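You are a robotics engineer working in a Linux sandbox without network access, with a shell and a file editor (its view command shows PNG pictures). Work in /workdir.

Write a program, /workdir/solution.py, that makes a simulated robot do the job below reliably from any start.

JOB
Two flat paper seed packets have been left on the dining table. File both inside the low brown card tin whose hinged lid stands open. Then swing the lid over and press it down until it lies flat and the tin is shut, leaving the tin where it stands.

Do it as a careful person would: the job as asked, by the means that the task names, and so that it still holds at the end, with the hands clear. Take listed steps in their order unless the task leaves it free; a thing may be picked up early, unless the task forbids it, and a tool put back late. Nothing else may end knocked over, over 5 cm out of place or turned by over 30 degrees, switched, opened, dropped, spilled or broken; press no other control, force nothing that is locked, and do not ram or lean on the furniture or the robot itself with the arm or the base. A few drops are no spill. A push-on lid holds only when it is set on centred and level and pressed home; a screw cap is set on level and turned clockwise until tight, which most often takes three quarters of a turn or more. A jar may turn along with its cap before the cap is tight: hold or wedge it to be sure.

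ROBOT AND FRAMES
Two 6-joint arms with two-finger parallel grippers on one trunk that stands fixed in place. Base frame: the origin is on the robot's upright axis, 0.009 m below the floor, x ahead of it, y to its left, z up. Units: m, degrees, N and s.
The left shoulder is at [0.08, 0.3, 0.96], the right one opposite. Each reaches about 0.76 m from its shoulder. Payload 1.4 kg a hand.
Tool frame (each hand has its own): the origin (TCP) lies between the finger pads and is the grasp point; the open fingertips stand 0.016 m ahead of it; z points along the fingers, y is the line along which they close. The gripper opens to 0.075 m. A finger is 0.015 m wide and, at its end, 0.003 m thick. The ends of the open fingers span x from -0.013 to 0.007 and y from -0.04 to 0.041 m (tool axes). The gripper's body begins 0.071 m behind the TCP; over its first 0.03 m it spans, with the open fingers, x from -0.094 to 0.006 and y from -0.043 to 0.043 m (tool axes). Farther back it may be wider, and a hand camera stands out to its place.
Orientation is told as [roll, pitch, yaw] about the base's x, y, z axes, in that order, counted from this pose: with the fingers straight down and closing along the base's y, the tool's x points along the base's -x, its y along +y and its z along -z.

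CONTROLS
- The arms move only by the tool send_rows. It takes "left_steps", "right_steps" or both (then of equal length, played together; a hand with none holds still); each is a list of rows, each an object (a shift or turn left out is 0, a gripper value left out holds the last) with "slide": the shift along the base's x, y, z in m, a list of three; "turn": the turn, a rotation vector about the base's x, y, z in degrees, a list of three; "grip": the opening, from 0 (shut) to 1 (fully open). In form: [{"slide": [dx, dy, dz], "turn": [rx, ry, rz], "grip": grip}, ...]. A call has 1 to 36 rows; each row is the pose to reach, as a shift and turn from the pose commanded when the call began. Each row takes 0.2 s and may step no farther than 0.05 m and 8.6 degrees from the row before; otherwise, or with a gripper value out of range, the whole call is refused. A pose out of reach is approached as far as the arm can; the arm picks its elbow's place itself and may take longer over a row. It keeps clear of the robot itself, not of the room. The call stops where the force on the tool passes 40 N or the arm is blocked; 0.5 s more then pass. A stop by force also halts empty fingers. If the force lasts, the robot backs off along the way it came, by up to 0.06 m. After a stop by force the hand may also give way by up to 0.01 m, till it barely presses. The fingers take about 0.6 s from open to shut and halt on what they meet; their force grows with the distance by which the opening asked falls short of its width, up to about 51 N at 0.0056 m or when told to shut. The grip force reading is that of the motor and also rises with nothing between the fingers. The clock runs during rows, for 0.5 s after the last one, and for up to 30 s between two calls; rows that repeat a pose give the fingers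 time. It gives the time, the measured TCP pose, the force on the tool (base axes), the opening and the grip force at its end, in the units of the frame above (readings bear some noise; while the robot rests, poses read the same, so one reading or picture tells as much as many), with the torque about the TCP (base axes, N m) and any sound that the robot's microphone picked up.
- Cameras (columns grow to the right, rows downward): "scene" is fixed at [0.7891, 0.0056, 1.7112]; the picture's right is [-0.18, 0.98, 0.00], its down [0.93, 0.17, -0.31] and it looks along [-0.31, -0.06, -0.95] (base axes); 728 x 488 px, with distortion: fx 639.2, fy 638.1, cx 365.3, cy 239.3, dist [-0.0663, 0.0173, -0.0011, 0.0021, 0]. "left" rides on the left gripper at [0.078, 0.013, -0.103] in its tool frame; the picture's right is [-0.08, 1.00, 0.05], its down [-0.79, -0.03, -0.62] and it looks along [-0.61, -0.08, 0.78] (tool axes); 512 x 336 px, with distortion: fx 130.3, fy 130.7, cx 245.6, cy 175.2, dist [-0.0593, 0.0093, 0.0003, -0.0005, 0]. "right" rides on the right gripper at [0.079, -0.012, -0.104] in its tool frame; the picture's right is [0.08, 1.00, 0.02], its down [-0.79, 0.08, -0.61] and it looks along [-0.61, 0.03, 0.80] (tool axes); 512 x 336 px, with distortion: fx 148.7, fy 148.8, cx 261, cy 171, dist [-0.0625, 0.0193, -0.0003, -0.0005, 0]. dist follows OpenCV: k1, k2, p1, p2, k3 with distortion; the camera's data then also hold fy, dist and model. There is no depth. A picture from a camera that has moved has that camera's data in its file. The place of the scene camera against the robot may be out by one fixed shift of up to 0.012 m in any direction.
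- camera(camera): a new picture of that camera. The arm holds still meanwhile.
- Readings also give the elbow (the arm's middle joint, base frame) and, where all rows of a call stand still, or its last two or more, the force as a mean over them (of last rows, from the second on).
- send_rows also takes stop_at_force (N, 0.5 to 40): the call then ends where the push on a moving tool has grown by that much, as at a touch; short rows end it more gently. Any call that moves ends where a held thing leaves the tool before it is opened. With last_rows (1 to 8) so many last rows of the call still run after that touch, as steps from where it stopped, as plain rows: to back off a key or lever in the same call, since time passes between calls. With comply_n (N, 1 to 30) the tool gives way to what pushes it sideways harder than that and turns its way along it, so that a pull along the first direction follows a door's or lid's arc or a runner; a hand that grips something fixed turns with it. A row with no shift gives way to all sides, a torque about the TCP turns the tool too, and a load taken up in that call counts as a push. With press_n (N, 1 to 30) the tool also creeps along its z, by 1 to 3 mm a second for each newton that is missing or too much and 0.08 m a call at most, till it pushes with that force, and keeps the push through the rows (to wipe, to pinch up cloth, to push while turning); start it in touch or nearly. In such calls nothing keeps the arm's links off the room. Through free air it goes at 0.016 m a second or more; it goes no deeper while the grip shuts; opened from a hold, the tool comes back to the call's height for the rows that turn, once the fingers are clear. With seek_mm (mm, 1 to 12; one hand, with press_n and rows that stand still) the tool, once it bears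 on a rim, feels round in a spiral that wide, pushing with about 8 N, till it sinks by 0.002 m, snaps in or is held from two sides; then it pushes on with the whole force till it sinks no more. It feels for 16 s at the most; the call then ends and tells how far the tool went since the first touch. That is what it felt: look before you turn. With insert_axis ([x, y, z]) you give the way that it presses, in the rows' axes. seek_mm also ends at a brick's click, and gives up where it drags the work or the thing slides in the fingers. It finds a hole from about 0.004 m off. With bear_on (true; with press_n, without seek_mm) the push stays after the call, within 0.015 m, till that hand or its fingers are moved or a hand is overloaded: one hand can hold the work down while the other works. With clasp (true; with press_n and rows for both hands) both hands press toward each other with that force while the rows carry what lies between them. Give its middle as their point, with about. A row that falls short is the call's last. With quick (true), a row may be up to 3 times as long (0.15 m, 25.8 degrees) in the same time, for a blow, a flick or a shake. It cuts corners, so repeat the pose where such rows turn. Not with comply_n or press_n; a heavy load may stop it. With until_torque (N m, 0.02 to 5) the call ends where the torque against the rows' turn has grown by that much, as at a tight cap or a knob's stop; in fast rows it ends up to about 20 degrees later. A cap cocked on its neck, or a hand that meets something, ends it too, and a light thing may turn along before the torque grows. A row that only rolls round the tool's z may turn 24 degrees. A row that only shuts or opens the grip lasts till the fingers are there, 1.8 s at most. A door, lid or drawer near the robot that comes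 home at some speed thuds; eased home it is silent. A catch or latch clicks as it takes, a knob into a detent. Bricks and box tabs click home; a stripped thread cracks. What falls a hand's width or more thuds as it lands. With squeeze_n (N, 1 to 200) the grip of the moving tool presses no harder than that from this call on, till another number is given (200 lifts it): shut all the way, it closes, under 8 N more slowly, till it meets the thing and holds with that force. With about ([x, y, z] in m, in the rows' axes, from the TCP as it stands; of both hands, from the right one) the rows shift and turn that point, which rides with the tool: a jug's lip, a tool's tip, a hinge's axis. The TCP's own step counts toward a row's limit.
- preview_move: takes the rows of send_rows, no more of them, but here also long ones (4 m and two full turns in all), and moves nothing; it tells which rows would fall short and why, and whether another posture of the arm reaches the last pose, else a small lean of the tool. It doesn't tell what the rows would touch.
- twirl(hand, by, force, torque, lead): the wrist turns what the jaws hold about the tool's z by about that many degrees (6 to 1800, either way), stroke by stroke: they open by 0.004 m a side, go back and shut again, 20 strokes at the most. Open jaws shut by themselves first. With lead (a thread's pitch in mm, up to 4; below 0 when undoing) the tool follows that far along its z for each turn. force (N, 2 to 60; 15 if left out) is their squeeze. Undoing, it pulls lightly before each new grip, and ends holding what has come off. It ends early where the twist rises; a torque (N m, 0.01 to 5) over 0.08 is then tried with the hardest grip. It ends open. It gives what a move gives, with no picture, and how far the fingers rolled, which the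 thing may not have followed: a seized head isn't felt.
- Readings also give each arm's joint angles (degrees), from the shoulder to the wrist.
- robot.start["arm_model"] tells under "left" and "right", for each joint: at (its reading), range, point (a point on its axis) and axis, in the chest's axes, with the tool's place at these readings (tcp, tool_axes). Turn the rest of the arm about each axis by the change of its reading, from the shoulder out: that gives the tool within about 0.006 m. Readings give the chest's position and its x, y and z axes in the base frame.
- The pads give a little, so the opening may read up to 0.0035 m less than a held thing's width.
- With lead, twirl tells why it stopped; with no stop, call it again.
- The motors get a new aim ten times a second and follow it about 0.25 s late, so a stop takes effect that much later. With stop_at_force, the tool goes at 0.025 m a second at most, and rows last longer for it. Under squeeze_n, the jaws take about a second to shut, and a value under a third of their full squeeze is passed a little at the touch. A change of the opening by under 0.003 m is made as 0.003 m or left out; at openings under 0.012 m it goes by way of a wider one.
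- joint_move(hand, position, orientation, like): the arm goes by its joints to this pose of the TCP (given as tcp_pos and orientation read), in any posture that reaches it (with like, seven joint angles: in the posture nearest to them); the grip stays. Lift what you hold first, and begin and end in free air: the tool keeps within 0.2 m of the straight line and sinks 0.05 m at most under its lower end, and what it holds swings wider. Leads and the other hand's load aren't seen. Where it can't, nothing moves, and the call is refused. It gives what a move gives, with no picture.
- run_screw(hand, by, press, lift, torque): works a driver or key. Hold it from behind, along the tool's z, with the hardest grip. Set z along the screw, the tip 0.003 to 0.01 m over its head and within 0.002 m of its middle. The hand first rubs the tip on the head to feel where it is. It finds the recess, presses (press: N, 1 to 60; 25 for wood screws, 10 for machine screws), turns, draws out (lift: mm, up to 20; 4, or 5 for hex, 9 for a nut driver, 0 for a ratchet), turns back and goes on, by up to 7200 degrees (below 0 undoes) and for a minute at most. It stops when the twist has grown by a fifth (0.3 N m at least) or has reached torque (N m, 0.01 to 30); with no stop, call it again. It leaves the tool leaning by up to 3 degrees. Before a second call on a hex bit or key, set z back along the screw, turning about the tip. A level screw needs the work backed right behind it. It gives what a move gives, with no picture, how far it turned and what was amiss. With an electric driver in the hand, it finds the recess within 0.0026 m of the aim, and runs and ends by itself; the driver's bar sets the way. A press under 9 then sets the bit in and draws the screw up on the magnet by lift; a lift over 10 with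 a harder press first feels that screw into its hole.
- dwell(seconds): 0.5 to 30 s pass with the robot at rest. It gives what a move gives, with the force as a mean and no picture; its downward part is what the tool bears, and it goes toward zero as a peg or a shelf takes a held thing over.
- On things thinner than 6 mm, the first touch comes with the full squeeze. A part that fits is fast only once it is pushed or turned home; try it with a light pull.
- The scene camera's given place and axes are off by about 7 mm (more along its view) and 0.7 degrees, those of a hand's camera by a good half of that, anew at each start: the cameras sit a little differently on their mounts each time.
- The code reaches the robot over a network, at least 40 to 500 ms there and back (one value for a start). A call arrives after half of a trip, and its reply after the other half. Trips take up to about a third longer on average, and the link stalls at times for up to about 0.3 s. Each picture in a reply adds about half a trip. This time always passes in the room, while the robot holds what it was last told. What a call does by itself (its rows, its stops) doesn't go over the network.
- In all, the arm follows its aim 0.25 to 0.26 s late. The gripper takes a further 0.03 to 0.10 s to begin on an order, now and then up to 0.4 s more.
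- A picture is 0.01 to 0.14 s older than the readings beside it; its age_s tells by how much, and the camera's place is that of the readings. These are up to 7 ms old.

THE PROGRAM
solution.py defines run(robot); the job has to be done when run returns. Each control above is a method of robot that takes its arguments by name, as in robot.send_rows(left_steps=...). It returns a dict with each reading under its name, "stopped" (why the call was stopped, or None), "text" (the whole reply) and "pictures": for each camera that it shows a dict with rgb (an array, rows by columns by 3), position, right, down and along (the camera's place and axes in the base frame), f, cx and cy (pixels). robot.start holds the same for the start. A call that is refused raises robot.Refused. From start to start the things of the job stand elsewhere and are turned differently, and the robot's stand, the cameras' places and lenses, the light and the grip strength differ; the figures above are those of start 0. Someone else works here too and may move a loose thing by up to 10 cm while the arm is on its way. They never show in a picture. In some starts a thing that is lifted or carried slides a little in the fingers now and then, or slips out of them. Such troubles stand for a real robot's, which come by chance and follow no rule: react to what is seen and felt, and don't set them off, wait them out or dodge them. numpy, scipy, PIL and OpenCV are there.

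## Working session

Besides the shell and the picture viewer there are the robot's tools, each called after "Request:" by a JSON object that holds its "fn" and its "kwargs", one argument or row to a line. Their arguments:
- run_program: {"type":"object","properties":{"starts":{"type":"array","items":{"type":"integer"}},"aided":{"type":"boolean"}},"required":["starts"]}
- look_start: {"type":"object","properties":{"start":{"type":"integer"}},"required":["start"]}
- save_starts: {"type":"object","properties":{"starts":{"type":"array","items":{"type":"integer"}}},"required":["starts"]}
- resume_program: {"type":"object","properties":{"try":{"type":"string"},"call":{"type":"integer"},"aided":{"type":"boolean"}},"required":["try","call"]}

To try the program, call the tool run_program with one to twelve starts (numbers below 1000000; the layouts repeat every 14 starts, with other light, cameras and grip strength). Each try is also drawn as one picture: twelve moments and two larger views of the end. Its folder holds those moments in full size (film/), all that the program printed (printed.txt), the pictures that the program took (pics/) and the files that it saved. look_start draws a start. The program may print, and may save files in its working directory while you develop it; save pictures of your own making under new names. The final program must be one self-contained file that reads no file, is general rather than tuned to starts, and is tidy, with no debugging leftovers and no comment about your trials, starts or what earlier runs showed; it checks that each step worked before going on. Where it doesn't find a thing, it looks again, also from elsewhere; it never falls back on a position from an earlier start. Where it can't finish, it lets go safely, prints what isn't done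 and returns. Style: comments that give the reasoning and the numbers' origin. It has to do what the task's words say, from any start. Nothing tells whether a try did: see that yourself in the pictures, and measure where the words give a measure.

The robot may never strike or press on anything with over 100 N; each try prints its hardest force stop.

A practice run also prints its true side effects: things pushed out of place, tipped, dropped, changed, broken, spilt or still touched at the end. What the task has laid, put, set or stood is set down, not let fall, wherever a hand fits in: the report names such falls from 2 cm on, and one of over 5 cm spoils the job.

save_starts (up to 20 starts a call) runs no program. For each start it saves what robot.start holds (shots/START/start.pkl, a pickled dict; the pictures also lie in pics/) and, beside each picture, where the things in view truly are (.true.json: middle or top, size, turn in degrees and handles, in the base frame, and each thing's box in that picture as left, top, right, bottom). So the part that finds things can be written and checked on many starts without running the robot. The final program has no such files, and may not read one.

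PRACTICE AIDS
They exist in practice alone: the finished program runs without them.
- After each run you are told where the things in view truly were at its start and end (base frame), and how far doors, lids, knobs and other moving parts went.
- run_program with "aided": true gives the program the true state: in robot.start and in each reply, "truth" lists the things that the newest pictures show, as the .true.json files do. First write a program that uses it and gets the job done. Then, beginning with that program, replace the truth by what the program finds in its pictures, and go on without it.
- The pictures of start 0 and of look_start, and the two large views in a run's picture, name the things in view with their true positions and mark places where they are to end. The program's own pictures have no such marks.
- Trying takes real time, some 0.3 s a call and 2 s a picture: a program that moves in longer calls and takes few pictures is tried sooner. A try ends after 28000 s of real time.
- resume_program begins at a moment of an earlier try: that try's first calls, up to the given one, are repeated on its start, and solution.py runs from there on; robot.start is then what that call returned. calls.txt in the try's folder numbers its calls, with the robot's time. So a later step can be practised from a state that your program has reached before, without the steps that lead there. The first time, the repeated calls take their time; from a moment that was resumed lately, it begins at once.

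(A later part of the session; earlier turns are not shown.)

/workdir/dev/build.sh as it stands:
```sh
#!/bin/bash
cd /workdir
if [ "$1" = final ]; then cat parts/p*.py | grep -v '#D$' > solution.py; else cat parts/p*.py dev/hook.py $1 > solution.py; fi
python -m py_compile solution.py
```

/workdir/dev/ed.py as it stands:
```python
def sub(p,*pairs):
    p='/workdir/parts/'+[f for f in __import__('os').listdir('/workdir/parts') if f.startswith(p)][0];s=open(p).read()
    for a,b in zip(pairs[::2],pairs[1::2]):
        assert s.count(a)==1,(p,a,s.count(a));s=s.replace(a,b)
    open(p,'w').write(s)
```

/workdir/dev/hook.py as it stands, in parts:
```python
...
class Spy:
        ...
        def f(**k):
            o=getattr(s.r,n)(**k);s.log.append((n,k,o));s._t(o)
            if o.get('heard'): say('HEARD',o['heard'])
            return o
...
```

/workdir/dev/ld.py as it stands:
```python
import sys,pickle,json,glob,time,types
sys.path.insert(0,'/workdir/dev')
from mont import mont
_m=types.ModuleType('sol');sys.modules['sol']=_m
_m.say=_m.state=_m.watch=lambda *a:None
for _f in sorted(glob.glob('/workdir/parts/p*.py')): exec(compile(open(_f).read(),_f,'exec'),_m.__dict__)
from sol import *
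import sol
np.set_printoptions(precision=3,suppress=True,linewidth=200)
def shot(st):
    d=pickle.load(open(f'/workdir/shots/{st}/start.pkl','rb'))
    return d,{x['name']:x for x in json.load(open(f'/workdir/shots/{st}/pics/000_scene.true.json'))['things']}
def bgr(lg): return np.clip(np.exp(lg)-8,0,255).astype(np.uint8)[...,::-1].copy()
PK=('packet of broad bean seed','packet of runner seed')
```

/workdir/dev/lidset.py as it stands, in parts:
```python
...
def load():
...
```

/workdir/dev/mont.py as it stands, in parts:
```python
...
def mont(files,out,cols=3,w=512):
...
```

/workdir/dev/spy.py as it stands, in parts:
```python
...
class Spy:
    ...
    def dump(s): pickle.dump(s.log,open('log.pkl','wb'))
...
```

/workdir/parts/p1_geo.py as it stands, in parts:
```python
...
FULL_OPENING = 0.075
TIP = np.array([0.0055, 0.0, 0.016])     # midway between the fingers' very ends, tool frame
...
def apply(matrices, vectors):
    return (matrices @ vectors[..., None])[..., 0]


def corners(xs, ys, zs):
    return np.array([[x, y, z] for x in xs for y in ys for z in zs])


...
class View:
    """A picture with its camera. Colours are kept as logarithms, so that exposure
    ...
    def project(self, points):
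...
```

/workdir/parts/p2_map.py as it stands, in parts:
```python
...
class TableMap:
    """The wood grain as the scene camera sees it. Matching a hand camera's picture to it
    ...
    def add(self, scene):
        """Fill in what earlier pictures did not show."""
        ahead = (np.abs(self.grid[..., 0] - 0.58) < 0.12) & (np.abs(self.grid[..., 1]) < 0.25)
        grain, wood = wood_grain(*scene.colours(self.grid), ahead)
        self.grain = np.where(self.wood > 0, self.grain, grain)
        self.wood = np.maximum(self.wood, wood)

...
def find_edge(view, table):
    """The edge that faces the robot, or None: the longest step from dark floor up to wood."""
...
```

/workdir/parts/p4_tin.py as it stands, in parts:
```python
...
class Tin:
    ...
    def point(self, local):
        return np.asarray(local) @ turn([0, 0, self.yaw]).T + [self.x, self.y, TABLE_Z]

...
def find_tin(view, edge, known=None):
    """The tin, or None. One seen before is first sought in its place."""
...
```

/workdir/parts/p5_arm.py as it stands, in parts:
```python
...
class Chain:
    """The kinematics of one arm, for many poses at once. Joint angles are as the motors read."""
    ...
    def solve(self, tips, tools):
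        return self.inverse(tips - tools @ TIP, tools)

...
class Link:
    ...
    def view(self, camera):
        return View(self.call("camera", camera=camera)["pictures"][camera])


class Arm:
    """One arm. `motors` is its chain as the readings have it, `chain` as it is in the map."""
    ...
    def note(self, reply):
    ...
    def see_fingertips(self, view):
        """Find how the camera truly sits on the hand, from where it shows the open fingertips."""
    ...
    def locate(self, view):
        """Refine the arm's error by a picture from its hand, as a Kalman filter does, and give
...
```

```bash
cd /workdir && grep -v "look\|  tin" runs/021_start118/out.txt | cut -c1-170 | head -70; echo; grep -v "look\|  tin" runs/021_start121/out.txt | cut -c1-170 | head -50
```

```text
3 survey [E[-2.8 0.367 [-0.392 0.392]]] filed 0 False [P[0.502 -0.137 354 0.79] P[0.442 0.115 55 0.77]]
3 plan left cost 0.20 [-86.1 77.1 70.1 0.633 0.928 -0.001 0.005 -0.304] [[21 40 29 99 48] 11]
5   track P[0.442 0.115 55 0.94] 0.069
7   track P[0.442 0.115 55 0.94] 0.069
9   track P[0.442 0.115 55 0.91] 0.069
12   track P[0.420 0.134 368 0.77] 0.046
12 drag tip [53 165 9] w30.1 0.100 F [-11 0 5] 
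14   track P[0.417 0.135 373 0.79] 0.043
14 drag tip [43 170 7] w29.9 0.000 F [6 -2 2] 
16 SETBACK the packet is slipping from under the fingers
19 survey  filed 0 False [P[0.502 -0.137 354 0.79] P[0.417 0.135 13 0.73]]
19 plan left cost 0.07 [72.9 90.0 90.0 0.001 0.408 -0.000 -0.001 -0.000] [[41 47 44 99 99] 29]
21   track P[0.417 0.135 13 0.86] 0.043
23   track P[0.417 0.135 13 0.86] 0.043
25   track P[0.417 0.136 12 0.81] 0.042
28   track P[0.425 0.159 -3 0.62] 0.049
28 drag tip [59 184 4] w29.9 0.000 F [4 -3 1] 
30   track P[0.403 0.166 0 0.75] 0.027
30 drag tip [37 188 5] w29.9 0.000 F [5 -1 0] 
32   track P[0.397 0.165 -1 0.74] 0.021
32 drag tip [30 187 4] w29.9 0.100 F [5 -1 0] 
34   track P[0.394 0.166 -3 0.74] 0.018
34 drag tip [26 187 4] w29.9 0.000 F [6 -2 1] 
38   track P[0.393 0.166 -3 0.83] 0.017
39 plan right cost 0.45 [16.3 63.8 74.0 0.276] [[99 99 71 99 99] 10]
41 plan right cost 1.10 [0.187 85.3 18.0 -0.266 0.100] [[13 38 36 29 99] 11]
46   track P[0.380 0.177 8 0.28] 0.004
46 SETBACK the packet is no longer where it was
50 survey  filed 0 False [P[0.502 -0.137 354 0.79] P[0.392 0.167 -4 0.72]]
50 plan left cost 0.09 [-127.6 90.0 90.0 -0.508 -0.744 0.022 0.001 0.000] [[41 75 47 99 99] 24]
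52   track P[0.393 0.167 -5 0.80] 0.017
54   track P[0.393 0.167 -5 0.76] 0.017
56   track P[0.393 0.167 -4 0.75] 0.017
59   track P[0.410 0.178 2 0.68] 0.033
59 drag tip [43 199 5] w30.4 0.000 F [4 -3 0] 
61   track P[0.395 0.182 -1 0.66] 0.018
61 drag tip [27 202 5] w30.4 0.000 F [4 -2 0] 
65   track P[0.394 0.185 -10 0.82] 0.017
67 plan right cost 1.20 [0.201 86.2 20.7 -1.7 0.091] [[13 42 24 31 99] 11]
72   track P[0.394 0.184 -7 0.64] 0.017
75 gripped tip [-5 208 3] w1.9 11.3 F [-2 -2 2] 
76 lifted tip [85 205 99] w1.9 11.1 F [-1 1 -2] 
76 plan right cost 0.89 [81.9 50.3 -59.7 -0.014 0.012] [[29 12 19 99 99] 9]
78 over tip [212 78 136] w1.9 11.0 F [-7 -4 -1] 
82 down tip [192 57 35] w1.9 11.0 F [5 3 -1] 
85 out tip [187 34 123] w24.8 0.000 F [0 0 -3] 
86 empty tip [190 35 130] w0.0 23.0 F [4 2 0] 
90   changed 918
90 survey  filed 1 False [P[0.502 -0.137 354 0.79]]
90 plan right cost 0.21 [-64.3 90.0 90.0 -1.7 -0.282 -0.005 -0.008 0.000] [[41 72 99 99 99] 20]
92   track P[0.502 -0.137 354 0.97] 0.140
94   track P[0.502 -0.137 354 0.97] 0.140
96   track P[0.502 -0.137 354 0.95] 0.140
99   track P[0.400 -0.275 350 0.90] 0.045
99 drag tip [54 -261 3] w29.8 0.000 F [4 0 0] 
101   track P[0.378 -0.284 354 0.87] 0.024
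101 drag tip [33 -270 3] w29.8 0.000 F [2 1 0] 
103   track P[0.371 -0.285 355 0.87] 0.017
103 drag tip [24 -272 3] w29.8 0.200 F [1 0 4] 
107   track P[0.370 -0.286 355 0.89] 0.016
107 plan right cost 1.93 [-0.266 -81.8 15.0 3.8 0.043] [[14 99 99 41 99] 6]
112   track P[0.371 -0.284 355 0.78] 0.017
115 gripped tip [-8 -273 5] w1.9 18.7 F [-1 0 0] 
116 lifted tip [38 -272 106] w1.9 18.6 F [-1 1 -1] 
116 plan right cost 0.93 [63.5 42.8 62.4 -0.013 0.007] [[32 13 24 99 99] 11]
119 over tip [216 65 139] w1.9 18.9 F [-8 -4 -1] 
123 down tip [219 45 40] w1.9 18.8 F [-6 -1 2] 
126 out tip [210 22 122] w24.8 0.100 F [0 1 -2] 
127 empty tip [211 23 128] w0.0 0.100 F [1 1 -2] 
130   changed 424

3 survey [E[3.4 0.306 [-0.368 0.384]]] filed 0 False [P[0.381 -0.179 215 0.80] P[0.514 0.254 119 0.75]]
3 plan right cost 0.14 [-75.3 90.0 90.0 -0.917 0.173 -0.006 -0.043 0.000] [[41 42 53 98 99] 15]
5   track P[0.381 -0.179 215 0.93] 0.063
7   track P[0.387 -0.187 182 0.20] 0.069
7 SETBACK the packet is no longer where it was
9 survey  filed 0 False [P[0.403 -0.235 216 0.81] P[0.514 0.254 119 0.75]]
9 plan right cost 0.10 [-71.1 90.0 90.0 -0.103 0.847 0.002 0.002 -0.000] [[41 47 68 99 99] 17]
11   track P[0.403 -0.235 216 0.94] 0.082
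13   track P[0.403 -0.235 216 0.92] 0.082
15   track P[0.403 -0.235 216 0.92] 0.082
18   track P[0.373 -0.270 182 0.86] 0.050
18 drag tip [58 -294 2] w30.4 0.000 F [5 1 -3] 
20   track P[0.344 -0.276 180 0.85] 0.021
20 drag tip [22 -298 3] w30.4 0.100 F [4 1 1] 
22   track P[0.338 -0.276 180 0.84] 0.015
22 drag tip [13 -298 3] w30.4 0.100 F [2 1 -1] 
26   track P[0.337 -0.277 180 0.86] 0.014
26 plan right cost 2.10 [-0.294 80.3 12.3 6.5 0.045] [[13 99 99 30 99] 9]
30   track P[0.338 -0.278 183 0.62] 0.015
33 gripped tip [-10 -290 7] w2.0 8.0 F [-1 -1 -1] 
34 lifted tip [38 -292 107] w2.0 7.7 F [0 -1 -2] 
34 plan right cost 1.36 [78.0 35.3 -52.5 0.000 -0.004] [[38 20 18 99 99] 9]
38 over tip [257 -117 143] w2.0 8.2 F [-2 -1 1] 
42 down tip [245 -118 48] w2.0 8.2 F [2 0 2] 
45 out tip [234 -145 125] w25.1 0.000 F [0 1 -3] 
46 empty tip [234 -145 127] w0.2 0.000 F [1 0 0] 
50   changed 406
50 survey  filed 1 False [P[0.514 0.254 119 0.75]]
50 plan left cost 0.27 [61.6 80.3 92.7 0.949 -0.410 0.022 -0.000 0.000] [[32 99 99 78 11] 11]
52   track P[0.514 0.254 119 0.88] 0.222
54   track P[0.514 0.254 119 0.88] 0.222
56   track P[0.514 0.254 119 0.86] 0.222
59   track P[0.356 0.260 171 0.83] 0.064
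59 drag tip [60 231 3] w29.5 0.100 F [2 -1 -1] 
61 SETBACK the packet is slipping from under the fingers
64 survey  filed 1 False [P[0.355 0.259 172 0.77]]
64 plan left cost 0.05 [-45.5 90.0 90.0 -1.3 -0.098 -0.004 0.001 0.000] [[41 99 99 59 71] 42]
66   track P[0.355 0.259 172 0.85] 0.064
68   track P[0.355 0.259 172 0.85] 0.064
70   track P[0.355 0.259 172 0.84] 0.064
73   track P[0.341 0.266 181 0.72] 0.050
73 drag tip [60 244 1] w30.4 0.200 F [4 -2 -1] 
75   track P[0.317 0.267 179 0.72] 0.026
75 drag tip [36 246 2] w30.4 0.100 F [5 0 0] 
77   track P[0.307 0.265 175 0.69] 0.016
77 drag tip [24 244 1] w30.4 0.100 F [3 -1 0] 
81   track P[0.306 0.266 175 0.80] 0.015
82 plan right cost 2.13 [0.245 93.1 31.3 -8.7 0.095] [[10 99 99 20 79] 11]
87   track P[0.308 0.263 176 0.67] 0.017
90 gripped tip [-8 253 -1] w2.0 8.4 F [0 -2 3] 
```

```bash
cd /workdir && cat runs/021_start110/pics/063_scene.json | head -c 600; ls runs/021_start110/pics/*scene.png; cat dev/mont.py; cat > dev/check.py <<'E'
from ld import *
# check.py RUNPREFIX : the tin's contents in the last arm-free scene picture with the lid open
ims=[]
for r in sorted(glob.glob(f'/workdir/runs/{sys.argv[1]}_*'),key=lambda s:int(s.split('start')[1])):
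    def V(f):
        j=json.load(open(f[:-3]+'json'));j['rgb']=cv2.imread(f)[...,::-1];return View(j)
    fs=sorted(glob.glob(r+'/pics/*_scene.png'))
    v=V(fs[1]);e=find_edge(v,TableMap(v));t=find_tin(v,e)
    v=V(fs[int(sys.argv[2]) if len(sys.argv)>2 else -5]);c=v.project(t.point([0,0,0.03]))
    im=cv2.getRectSubPix(bgr(v.log),(150,150),tuple(map(float,c)))
    im=cv2.resize(im,(300,300),interpolation=cv2.INTER_CUBIC);cv2.putText(im,r.split('start')[1],(4,16),0,0.6,(255,0,0),2);ims.append(im)
mont(ims,'/workdir/pics/check.png',4,300)
E
cd dev && python check.py 021
```

```text
{"position": [0.3982, -0.1634, 1.7363], "right": [0.9894, -0.1454, 0.0], "down": [-0.1419, -0.9658, -0.2168], "along": [0.0315, 0.2145, -0.9762], "f": 526.2, "cx": 361.1, "cy": 241.0, "fy": 524.5, "dist": [-0.0532, 0.0179, -0.002, -0.0005, 0], "model": "radial", "age_s": 0.034}runs/021_start110/pics/000_scene.png
runs/021_start110/pics/004_scene.png
runs/021_start110/pics/049_scene.png
runs/021_start110/pics/063_scene.png
runs/021_start110/pics/098_scene.png
runs/021_start110/pics/110_scene.png
runs/021_start110/pics/115_scene.png
runs/021_start110/pics/122_scene.png
runs/021_start110/pics/126_scene.png
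runs/021_start110/pics/137_scene.png
import cv2,numpy as np,sys,glob,os
def mont(files,out,cols=3,w=512):
    ims=[]
    for f in files:
        im=cv2.imread(f) if isinstance(f,str) else f
        im=cv2.resize(im,(w,int(w*im.shape[0]/im.shape[1])),interpolation=cv2.INTER_AREA if im.shape[1]>w else cv2.INTER_CUBIC)
        if isinstance(f,str): cv2.putText(im,os.path.basename(f)[:-4],(5,18),0,0.55,(0,255,0),2)
        ims.append(im)
    h=max(i.shape[0] for i in ims)
    ims=[np.pad(i,((0,h-i.shape[0]),(0,0),(0,0))) for i in ims]
    while len(ims)%cols: ims.append(np.zeros_like(ims[0]))
    cv2.imwrite(out,np.vstack([np.hstack(ims[i:i+cols]) for i in range(0,len(ims),cols)]))
if __name__=='__main__': mont(sys.argv[3:],'/workdir/pics/z.png',int(sys.argv[1]),int(sys.argv[2]))
```

View /workdir/pics/check.png

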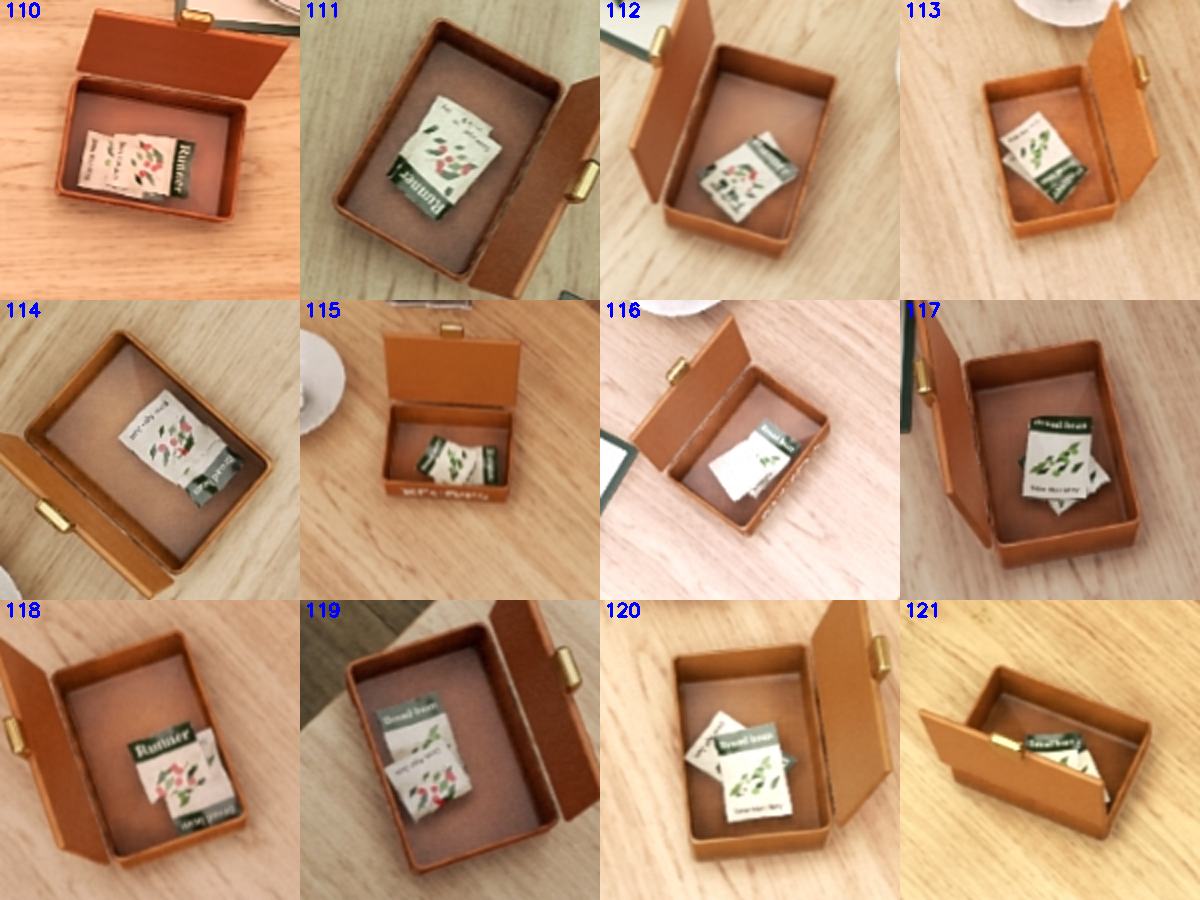

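```bash
cd /workdir/dev && cat pics.py; grep -n "look" ../runs/021_start118/out.txt | cut -c1-150 | head -20; python pics.py 3 021_start118:41,44,46,70,72,14
```

```text
from ld import *
# pics.py COLS run:idx,idx ; scene pictures are cropped round the last moved tool
ims=[]
for a in sys.argv[2:]:
    r,idx=a.split(':');L=pickle.load(open(glob.glob(f'/workdir/runs/{r}')[0]+'/log.pkl','rb'))
    for i in map(int,idx.split(',')):
        while L[i][0]!='camera': i-=1
        s=L[i][1]['camera'];v=View(L[i][2]['pictures'][s]);im=bgr(v.log);j=i
        while L[j][0]!='send_rows': j-=1
        if s=='scene':
            side='left' if 'left_steps' in L[j][1] else 'right';p=np.array(L[j][2][side+'_tcp_pos'])
            if p[2]<1: im=cv2.getRectSubPix(im,(192,126),tuple(v.project(p)))
        im=cv2.resize(im,(450,296),interpolation=cv2.INTER_CUBIC);cv2.putText(im,f'{i} {s}',(4,16),0,0.55,(255,0,0),2);ims.append(im)
mont(ims,'/workdir/pics/z.png',int(sys.argv[1]),450)
1:0   look left FAILED None
2:0   look right FAILED None
6:5   look left [163 164 3.1] True [-3.7 16.4 -1.5] [-7.6 9.8 1.2] [0.261 -0.196 -0.066 -1.6 3.5 -6.5]
31:41   look right [169 169 3.2] True [-8.2 29.7 12.2] [1.0 33.8 15.6] [0.461 -0.025 -0.055 2.3 -0.052 0.570]
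33:44   look right FAILED None
34:46   look right FAILED None
49:70   look right [37 39 10.7] True [14.1 -20.6 -21.1] [10.1 17.4 -1.4] [0.286 -0.252 -0.504 4.7 1.6 -0.785]
54:78   look right [89 92 2.7] True [6.1 2.7 -1.3] [16.9 13.3 -4.3] [0.450 -0.109 -0.174 2.9 0.804 0.448]
74:110   look right [91 91 3.4] True [5.4 1.9 2.2] [12.3 14.3 -6.5] [-0.048 -0.191 -0.123 2.9 -0.316 1.4]
75:112   look right [19 19 0.500] True [0.085 -0.020 -0.917] [12.0 14.0 -7.2] [-0.040 -0.182 -0.134 2.8 -0.237 1.6]
81:122   look right [26 27 1.0] True [-0.663 -0.009 -2.0] [12.0 13.6 -7.8] [0.064 -0.225 -0.109 2.6 -0.903 -0.132]
```

View /workdir/pics/z.png

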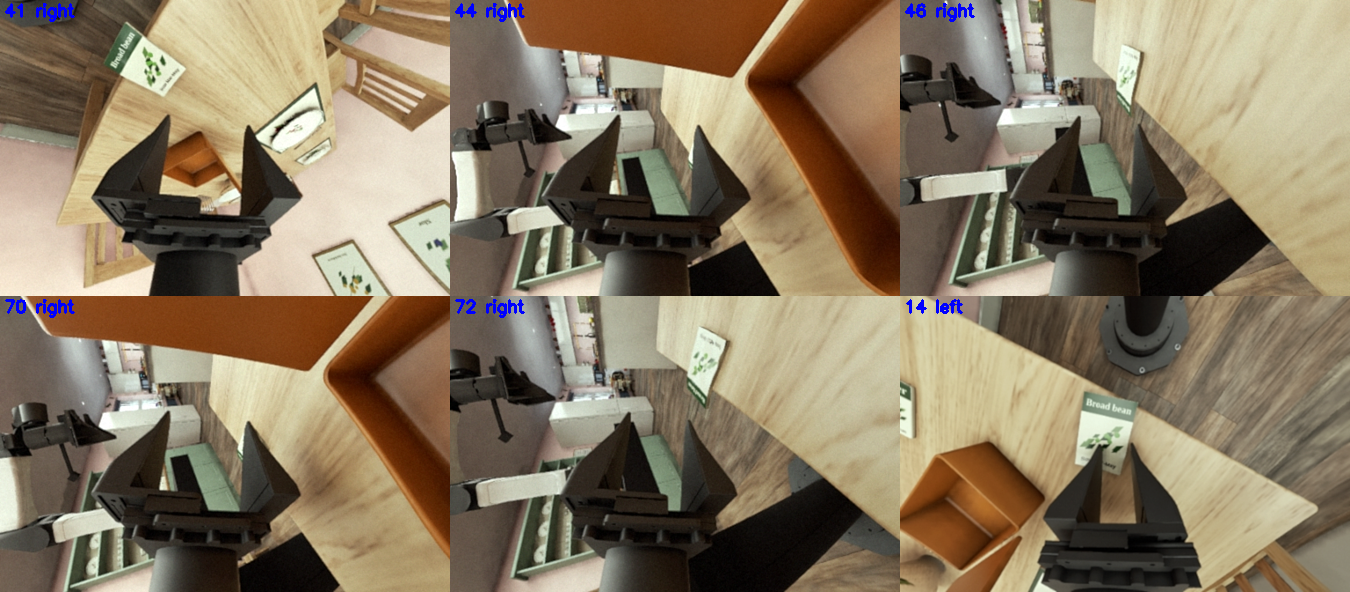

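```bash
cd /workdir/dev && cat > t_replay.py <<'E'
from ld import *
def replay(r,sides=('left','right'),verbose=True):
    L=pickle.load(open(glob.glob(f'/workdir/runs/{r}')[0]+'/log.pkl','rb'))
    d=L[0][2];M=TableMap(View(d['pictures']['scene']))
    A={s:Arm(None,d,s,M) for s in sides}
    for s,a in A.items(): print(0,s,a.located,[np.round(np.array(x)*1000,1).tolist() for x in a.fingertip_rays],a.mount_error*1000)
    first=True
    for i,(n,k,o) in enumerate(L):
        if n=='send_rows':
            for s,a in A.items():
                if s+'_steps' in k: a.note(o)
        if n=='camera':
            s=k['camera'];v=View(o['pictures'][s])
            if s=='scene':
                if first: M.add(v);first=False
            elif s in A:
                a=A[s];n0=[len(x) for x in a.fingertip_rays];t=a.tip;a.locate(v)
                new=[np.round(x[-1]*1000,1).tolist() if len(x)>m else None for x,m in zip(a.fingertip_rays,n0)]
                print(i,s,M.dbg and tuple(map(float,M.dbg)),new if any(new) else '','mount',np.round(a.mount_error*1000,1),'d',np.round((a.tip-t)*1000),np.round(a.error[:3]*1000),np.round(a.error[3:],1),'q',a.joints.astype(int))
if __name__=='__main__': replay(sys.argv[1],sys.argv[2:])
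E
python t_replay.py 021_start118 right | cut -c1-220
```

```text
0 right False [[[-82.4, -33.1, 118.8]], []] [0. 0. 0.]
41 right (160.0, 161.0, 3.2) [[-82.7, -33.2, 119.1], [-73.4, 63.1, 120.0]] mount [-14.5  -3.4  26.3] d [-8. 30. 12.] [ 1. 34. 16.] [ 0.5 -0.  -0.1  2.3 -0.   0.6] q [ 52  56  46  54 104 107]
44 right None [[-82.4, -33.0, 119.0], [-82.8, 44.5, 120.9]] mount [-5.4 -0.3 14.9] d [0. 0. 0.] [ 1. 34. 16.] [ 0.5 -0.  -0.1  2.3 -0.   0.6] q [  38   48  109  -46   48 -106]
46 right None  mount [-5.4 -0.3 14.9] d [0. 0. 0.] [ 1. 34. 16.] [ 0.5 -0.  -0.1  2.3 -0.   0.6] q [  44   47  137  -75   54 -103]
70 right None [[-82.8, -33.3, 118.9], [-83.0, 44.6, 121.0]] mount [5.3 3.7 2.5] d [0. 0. 0.] [ 1. 34. 16.] [ 0.5 -0.  -0.1  2.3 -0.   0.6] q [  40   48  106  -40   50 -106]
72 right None  mount [5.3 3.7 2.5] d [0. 0. 0.] [ 1. 34. 16.] [ 0.5 -0.  -0.1  2.3 -0.   0.6] q [  50   42  133  -65   57 -100]
78 right (80.0, 86.0, 11.0)  mount [5.3 3.7 2.5] d [ 13. -23. -16.] [ 3. 20.  7.] [-0.6  1.  -0.3  1.4  0.8 -1.1] q [  28   50   57   41   57 -104]
81 right (70.0, 70.0, 3.0)  mount [5.3 3.7 2.5] d [ 4. -1. -4.] [12. 16.  2.] [-0.2  0.9 -0.6  2.6  0.4 -0.2] q [  28   53   68   28   58 -106]
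92 right (206.0, 208.0, 3.1) [[-82.5, -33.1, 119.0], [-83.0, 43.9, 121.1]] mount [5.7 3.7 2.5] d [1. 2. 1.] [ 9. 14.  2.] [-0.4  0.9 -0.7  1.6 -0.9  0.2] q [12 50 65 60 88 76]
94 right (159.0, 160.0, 0.3) [[-82.3, -33.2, 119.0], [-83.0, 44.1, 121.2]] mount [5.6 4.  2.3] d [ 0.  0. -0.] [ 9. 14.  2.] [-0.4  0.9 -0.6  1.4 -0.9  0.3] q [12 54 67 57 91 76]
96 right (176.0, 178.0, 0.8)  mount [5.6 4.  2.3] d [-0.  1. -0.] [ 8. 16.  2.] [-0.4  0.9 -0.6  1.4 -0.8  0.1] q [12 56 67 54 91 76]
99 right (102.0, 105.0, 1.4)  mount [5.6 4.  2.3] d [-1.  2. -1.] [ 7. 17. -0.] [-0.4  0.8 -0.6  1.3 -1.4 -0.2] q [ -6  35 108  34  89  54]
101 right (102.0, 103.0, 0.4)  mount [5.6 4.  2.3] d [ 1. -0.  0.] [ 7. 18. -0.] [-0.4  0.8 -0.6  1.2 -1.3 -0.2] q [ -7  30 116  29  91  47]
103 right (99.0, 101.0, 1.0)  mount [5.6 4.  2.3] d [-0. -2.  1.] [ 7. 16.  0.] [-0.4  0.8 -0.5  1.3 -1.3  0. ] q [ -7  31 116  30  91  45]
107 right (119.0, 120.0, 0.7) [[-82.7, -33.1, 118.8], [-83.0, 44.4, 121.1]] mount [5.8 4.  2.3] d [-1. -0. -1.] [ 6. 15. -1.] [-0.4  0.7 -0.5  1.4 -1.3 -0. ] q [ -7  24 112  40  91  45]
110 right (89.0, 90.0, 3.4) [[-82.7, -32.9, 119.3], [-83.0, 44.5, 121.2]] mount [5.6 3.6 2.4] d [7. 0. 4.] [10. 15. -3.] [-0.5  0.5 -0.6  2.4  0.   1.1] q [  33   48  107   83  149 -111]
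112 right (19.0, 19.0, 0.5)  mount [5.6 3.6 2.4] d [ 0. -1. -0.] [10. 15. -3.] [-0.4  0.6 -0.6  2.3  0.1  1.3] q [  47   53  110   81  136 -103]
119 right (29.0, 29.0, 2.6)  mount [5.6 3.6 2.4] d [-3.  4.  3.] [11. 15. -3.] [-0.2  0.4 -0.6  2.6 -1.2  0.2] q [21 57 48 33 61 29]
122 right (25.0, 26.0, 1.0)  mount [5.6 3.6 2.4] d [-1.  0. -2.] [10. 15. -4.] [-0.2  0.4 -0.5  2.4 -1.1 -0.3] q [21 59 59 18 61 30]
143 right (59.0, 59.0, 1.4)  mount [5.6 3.6 2.4] d [ 1. -2.  2.] [11. 14. -3.] [-0.2  0.4 -0.5  2.5 -0.7  0.2] q [27 52 47 47 91  0]
146 right (71.0, 71.0, 0.6)  mount [5.6 3.6 2.4] d [-0. -0. -1.] [12. 14. -4.] [-0.2  0.4 -0.5  2.7 -0.6  0.1] q [28 52 54 40 90  0]
```

```bash
cd /workdir/dev && cat > t_ft.py <<'E'
from ld import *
def do(r):
    try: L=pickle.load(open(r+'/log.pkl','rb'))
    except Exception as e: return []
    d=L[0][2];out=[]
    if 'arm_model' not in d: return []
    for s in ('left','right'):
        a=Arm.__new__(Arm);a.side=s;a.motors=a.chain=Chain(d,s);a.fingertip_rays=([],[]);a.mount_error=np.zeros(3);a.note(d)
        rec=[]
        for i,(n,k,o) in enumerate(L):
            if n=='send_rows' and s+'_steps' in k: a.note(o)
            if n=='start' or (n=='camera' and k['camera']==s):
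                if s not in o.get('pictures',{}): continue
                v=View(o['pictures'][s]);n0=[len(x) for x in a.fingertip_rays];a.see_fingertips(v)
                if a.opening>=FULL_OPENING-0.001:
                    cam=a.read_tool.T@(v.position-a.read_tcp)
                    rec.append((i,[x[-1] if len(x)>m else None for x,m in zip(a.fingertip_rays,n0)],cam,a.mount_error.copy()))
        out.append((r.split('/')[-1],s,rec))
    return out
from multiprocessing import Pool
rs=[r for r in sorted(glob.glob('/workdir/runs/*')) if int(r.split('/')[-1][:3])>=10]
with Pool(2) as p: R=sum(p.map(do,rs),[])
pickle.dump(R,open('/tmp/ft.pkl','wb'));print(len(R))
E
time python t_ft.py; python - <<'E'
import sys;sys.path.insert(0,'/workdir/dev')
from ld import *
R=pickle.load(open('/tmp/ft.pkl','rb'))
M=[];res=[];nb=nt=0
for r,s,rec in R:
    rays=[[x[1][k] for x in rec if x[1][k] is not None] for k in (0,1)]
    if min(map(len,rays))<3: continue
    med=[np.median(x,axis=0) for x in rays];m=rec[-1][3];M.append(m)
    tips=TIP+corners([0],(-1,1),[0])*(FULL_OPENING+0.003)/2-rec[-1][2]
    sq=np.array([np.eye(3)-np.outer(a,a)/(a@a) for a in med])
    res.append([norm(apply(sq,tips-m)),*norm(apply(sq,tips),axis=1)])
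    for x in rec:
        for k in (0,1):
            if x[1][k] is not None:
                nt+=1
                if norm(x[1][k]-med[k])>0.002: nb+=1;print(r,s,x[0],k,np.round((x[1][k]-med[k])*1000,1),'mount then',np.round(x[3]*1000),'final',np.round(m*1000))
M=np.array(M)*1000;res=np.array(res)*1000
print(nb,nt,len(M));print(M.mean(0),M.std(0),M.min(0),M.max(0),np.percentile(norm(M,axis=1),[50,90,99,100]));print(np.percentile(res,[50,90,99,100],axis=0))
E
```

```text
166
013_start13 right 81 0 [ 5.9 11.9  7.9] mount then [ 3. -1.  1.] final [ 3. -1.  1.]
014_start0 right 86 0 [ 4.2 14.1  6.1] mount then [-1.  3.  1.] final [-1.  3.  1.]
015_start2 right 142 1 [ -0.9 -16.1   5. ] mount then [ 0. -0. -2.] final [-0.  0. -2.]
015_start4 right 121 1 [  2.9 -12.2   5.8] mount then [1. 4. 2.] final [1. 4. 2.]
016_start16 left 70 0 [ 6.9 -0.2  4.1] mount then [ 3. -1. -3.] final [ 3. -1. -3.]
017_start22 right 4 1 [ 2.6 -0.7  1.6] mount then [-3. -1. -7.] final [-2. -1. -5.]
018_start49 right 67 1 [ 6.  -2.3  4.7] mount then [ 6. -2. -6.] final [ 6. -2. -6.]
020_start73 left 25 1 [  0.  -17.6   4.5] mount then [  8.   3. -12.] final [ 0. -2.  3.]
020_start73 left 74 1 [ 8.5 -0.3  4.9] mount then [ 0. -2.  3.] final [ 0. -2.  3.]
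020_start75 right 72 0 [2.7 1.6 1.8] mount then [ 1. -7. -4.] final [ 1. -7. -4.]
021_start117 right 66 1 [4.5 1.2 2.4] mount then [-4. -3.  0.] final [-4. -3.  0.]
021_start118 right 41 1 [ 9.6 18.7 -1.1] mount then [-14.  -3.  26.] final [6. 4. 2.]
12 1733 143
[-0.235 -0.59   0.095] [3.253 2.47  3.307] [-5.871 -7.273 -8.722] [8.224 5.937 7.179] [ 4.842  7.425  9.287 10.008]
[[0.232 3.218 3.26 ]
 [0.482 5.719 5.398]
 [0.734 7.304 6.876]
 [0.791 7.903 7.689]]
real	0m5.928s
user	0m8.452s
sys	0m2.374s
```

```bash
cd /workdir/dev && python - <<'E'
from ld import *
R=pickle.load(open('/tmp/ft.pkl','rb'))
n=0;res=[];
for r,s,rec in R:
    seen=[0,0];a=b=None;ms=[]
    for j,x in enumerate(rec):
        for k in (0,1): seen[k]|=x[1][k] is not None
        if a is None and all(seen): a=x[0]
        if all(y is not None for y in x[1]):
            tips=TIP+corners([0],(-1,1),[0])*(FULL_OPENING+0.003)/2-x[2]
            sq=np.array([np.eye(3)-np.outer(q,q)/(q@q) for q in x[1]])
            m=np.linalg.solve(sq.sum(0)+0.01*np.eye(3),apply(sq,tips).sum(0))
            e=(norm(apply(sq,tips-m))*1000,norm(m)*1000,norm(m-rec[-1][3])*1000);res.append(e)
            if e[0]>1.2 or e[1]>11 or e[2]>3: print('   ',r,s,x[0],np.round(e,1))
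            if b is None: b=x[0]
    if a!=b: print(r,s,a,b,[x[0] for x in rec][:8]);n+=1
print(n,len(R));print(np.percentile(res,[50,90,98],axis=0))
E
```

```text
    015_start2 right 142 [ 1.9 38.7 37.3]
    015_start3 left 0 [ 0.3 13.5  0.5]
    015_start3 left 65 [ 0.3 13.8  0.2]
    015_start4 right 121 [ 4.7 25.2 25. ]
    015_start7 left 17 [0.3 6.7 3.3]
    016_start16 left 70 [5.9 4.4 4.6]
    017_start22 right 4 [2.4 7.8 2.1]
017_start7 left 10 12 [0, 10, 12, 14]
    019_start56 right 55 [ 0.4 11.   1.1]
    020_start73 left 25 [ 2.3 36.8 39.8]
    020_start73 left 74 [7.1 5.9 5.3]
    021_start117 right 66 [3.7 8.2 3.5]
    021_start118 right 41 [ 4.7 30.1 31.9]
1 166
[[0.252 5.082 0.496]
 [0.567 7.505 1.013]
 [0.791 9.392 1.721]]
```

```bash
cd /workdir/dev && grep -n "fingertip_rays\|mount_error" ../parts/*.py | cut -c1-140
```

```text
../parts/p5_arm.py:157:        self.fingertip_rays, self.mount_error = ([], []), np.zeros(3)
../parts/p5_arm.py:278:        for tip, rays in zip(tips, self.fingertip_rays):
../parts/p5_arm.py:297:        if all(self.fingertip_rays):  # the shift of the camera that puts each tip on its ray
../parts/p5_arm.py:298:            rays = [np.median(r, axis=0) for r in self.fingertip_rays]
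../parts/p5_arm.py:300:            self.mount_error = np.linalg.solve(squash.sum(axis=0) + 0.01 * np.eye(3),
../parts/p5_arm.py:307:        view.position += self.read_tool @ self.mount_error
../parts/p5_arm.py:331:                if norm(self.tip - _tip) > 0.005 or self.table.dbg[0] < 30: say('  look', self.side, self.table.dbg, 
../parts/p7_job.py:62:            if not (arm.located and all(arm.fingertip_rays)):
```

```bash
cd /workdir/dev && cp -r ../parts parts_021 && python - <<'E'
from ed import sub
sub('p5',
'''        self.fingertip_rays, self.mount_error = ([], []), np.zeros(3)
''','''        self.mount_errors = []  # of the camera, one for each picture that showed both fingertips
''',
'''        for tip, rays in zip(tips, self.fingertip_rays):
''','''        rays = []
        for tip in tips:
''',
'''        if all(self.fingertip_rays):  # the shift of the camera that puts each tip on its ray
            rays = [np.median(r, axis=0) for r in self.fingertip_rays]
            squash = np.array([np.eye(3) - np.outer(ray, ray) / (ray @ ray) for ray in rays])
            self.mount_error = np.linalg.solve(squash.sum(axis=0) + 0.01 * np.eye(3),
                                               apply(squash, tips).sum(axis=0))
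''','''        if len(rays) == 2:  # the shift of the camera that puts each tip on its ray
            squash = np.array([np.eye(3) - np.outer(ray, ray) / (ray @ ray) for ray in rays])
            shift = np.linalg.solve(squash.sum(axis=0) + 0.01 * np.eye(3),
                                    apply(squash, tips).sum(axis=0))
            # A dark corner behind a finger can pass for its tip. Then no shift suits both
            # rays, or only one of over four times the camera's stated error.
            if norm(apply(squash, tips - shift)) < 0.0015 and norm(shift) < 0.017:
                self.mount_errors.append(shift)
''',
'''        view.position += self.read_tool @ self.mount_error
''','''        if self.mount_errors:
            view.position += self.read_tool @ np.median(self.mount_errors, axis=0)
''',
'''self.table.dbg, all(self.fingertip_rays),''','''self.table.dbg, len(self.mount_errors),''')
sub('p7','all(arm.fingertip_rays)','arm.mount_errors')
E
sed -i 's/\[np.round(np.array(x)\*1000,1).tolist() for x in a.fingertip_rays\],a.mount_error\*1000/a.mount_errors/; s/n0=\[len(x) for x in a.fingertip_rays\];//; /new=\[np.round/d; s/new if any(new) else .., *.mount.,np.round(a.mount_error\*1000,1)/len(a.mount_errors)/' t_replay.py; python t_replay.py 021_start118 right | cut -c1-160 | head -8
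```

```text
0 right False []
41 right (152.0, 152.0, 2.4) 0 d [  7.  18. -11.] [12. 24. -3.] [ 0.1  0.4  0.2  1.5 -0.1  0.2] q [ 52  56  46  54 104 107]
44 right (48.0, 48.0, 3.5) 1 d [ 1. -7. -1.] [18. 16.  4.] [ 0.5  0.9  0.5  1.9  0.3 -0.2] q [  38   48  109  -46   48 -106]
46 right (41.0, 41.0, 0.6) 1 d [ 1. -1. -1.] [19. 15.  3.] [ 0.5  0.9  0.5  2.   0.5 -0.1] q [  44   47  137  -75   54 -103]
70 right (64.0, 64.0, 1.6) 2 d [-1.  1.  2.] [17. 16.  5.] [ 0.6  0.8  0.4  2.3  0.9 -0.4] q [  40   48  106  -40   50 -106]
72 right (32.0, 33.0, 0.9) 2 d [ 1. -1. -2.] [17. 15.  3.] [ 0.6  0.7  0.4  2.4  1.1 -0.3] q [  50   42  133  -65   57 -100]
78 right (72.0, 73.0, 2.2) 2 d [ 1. -2.  3.] [17. 14.  3.] [0.3 0.7 0.3 2.1 0.4 0.4] q [  28   50   57   41   57 -104]
81 right (68.0, 69.0, 0.3) 2 d [ 1. -0.  0.] [17. 14.  3.] [0.3 0.7 0.3 1.9 0.4 0.5] q [  28   53   68   28   58 -106]
```

```bash
cd /workdir && dev/build.sh final && awk 'length>100' solution.py; grep -n "say(\|dbg\|state(\|watch(\|#D\|open(\|pickle" solution.py; wc -l solution.py; md5sum solution.py
```

```text
578:    def is_open(self):
1777 solution.py
e920210f196c94e1fac4d7be9a8b9bee  solution.py
```

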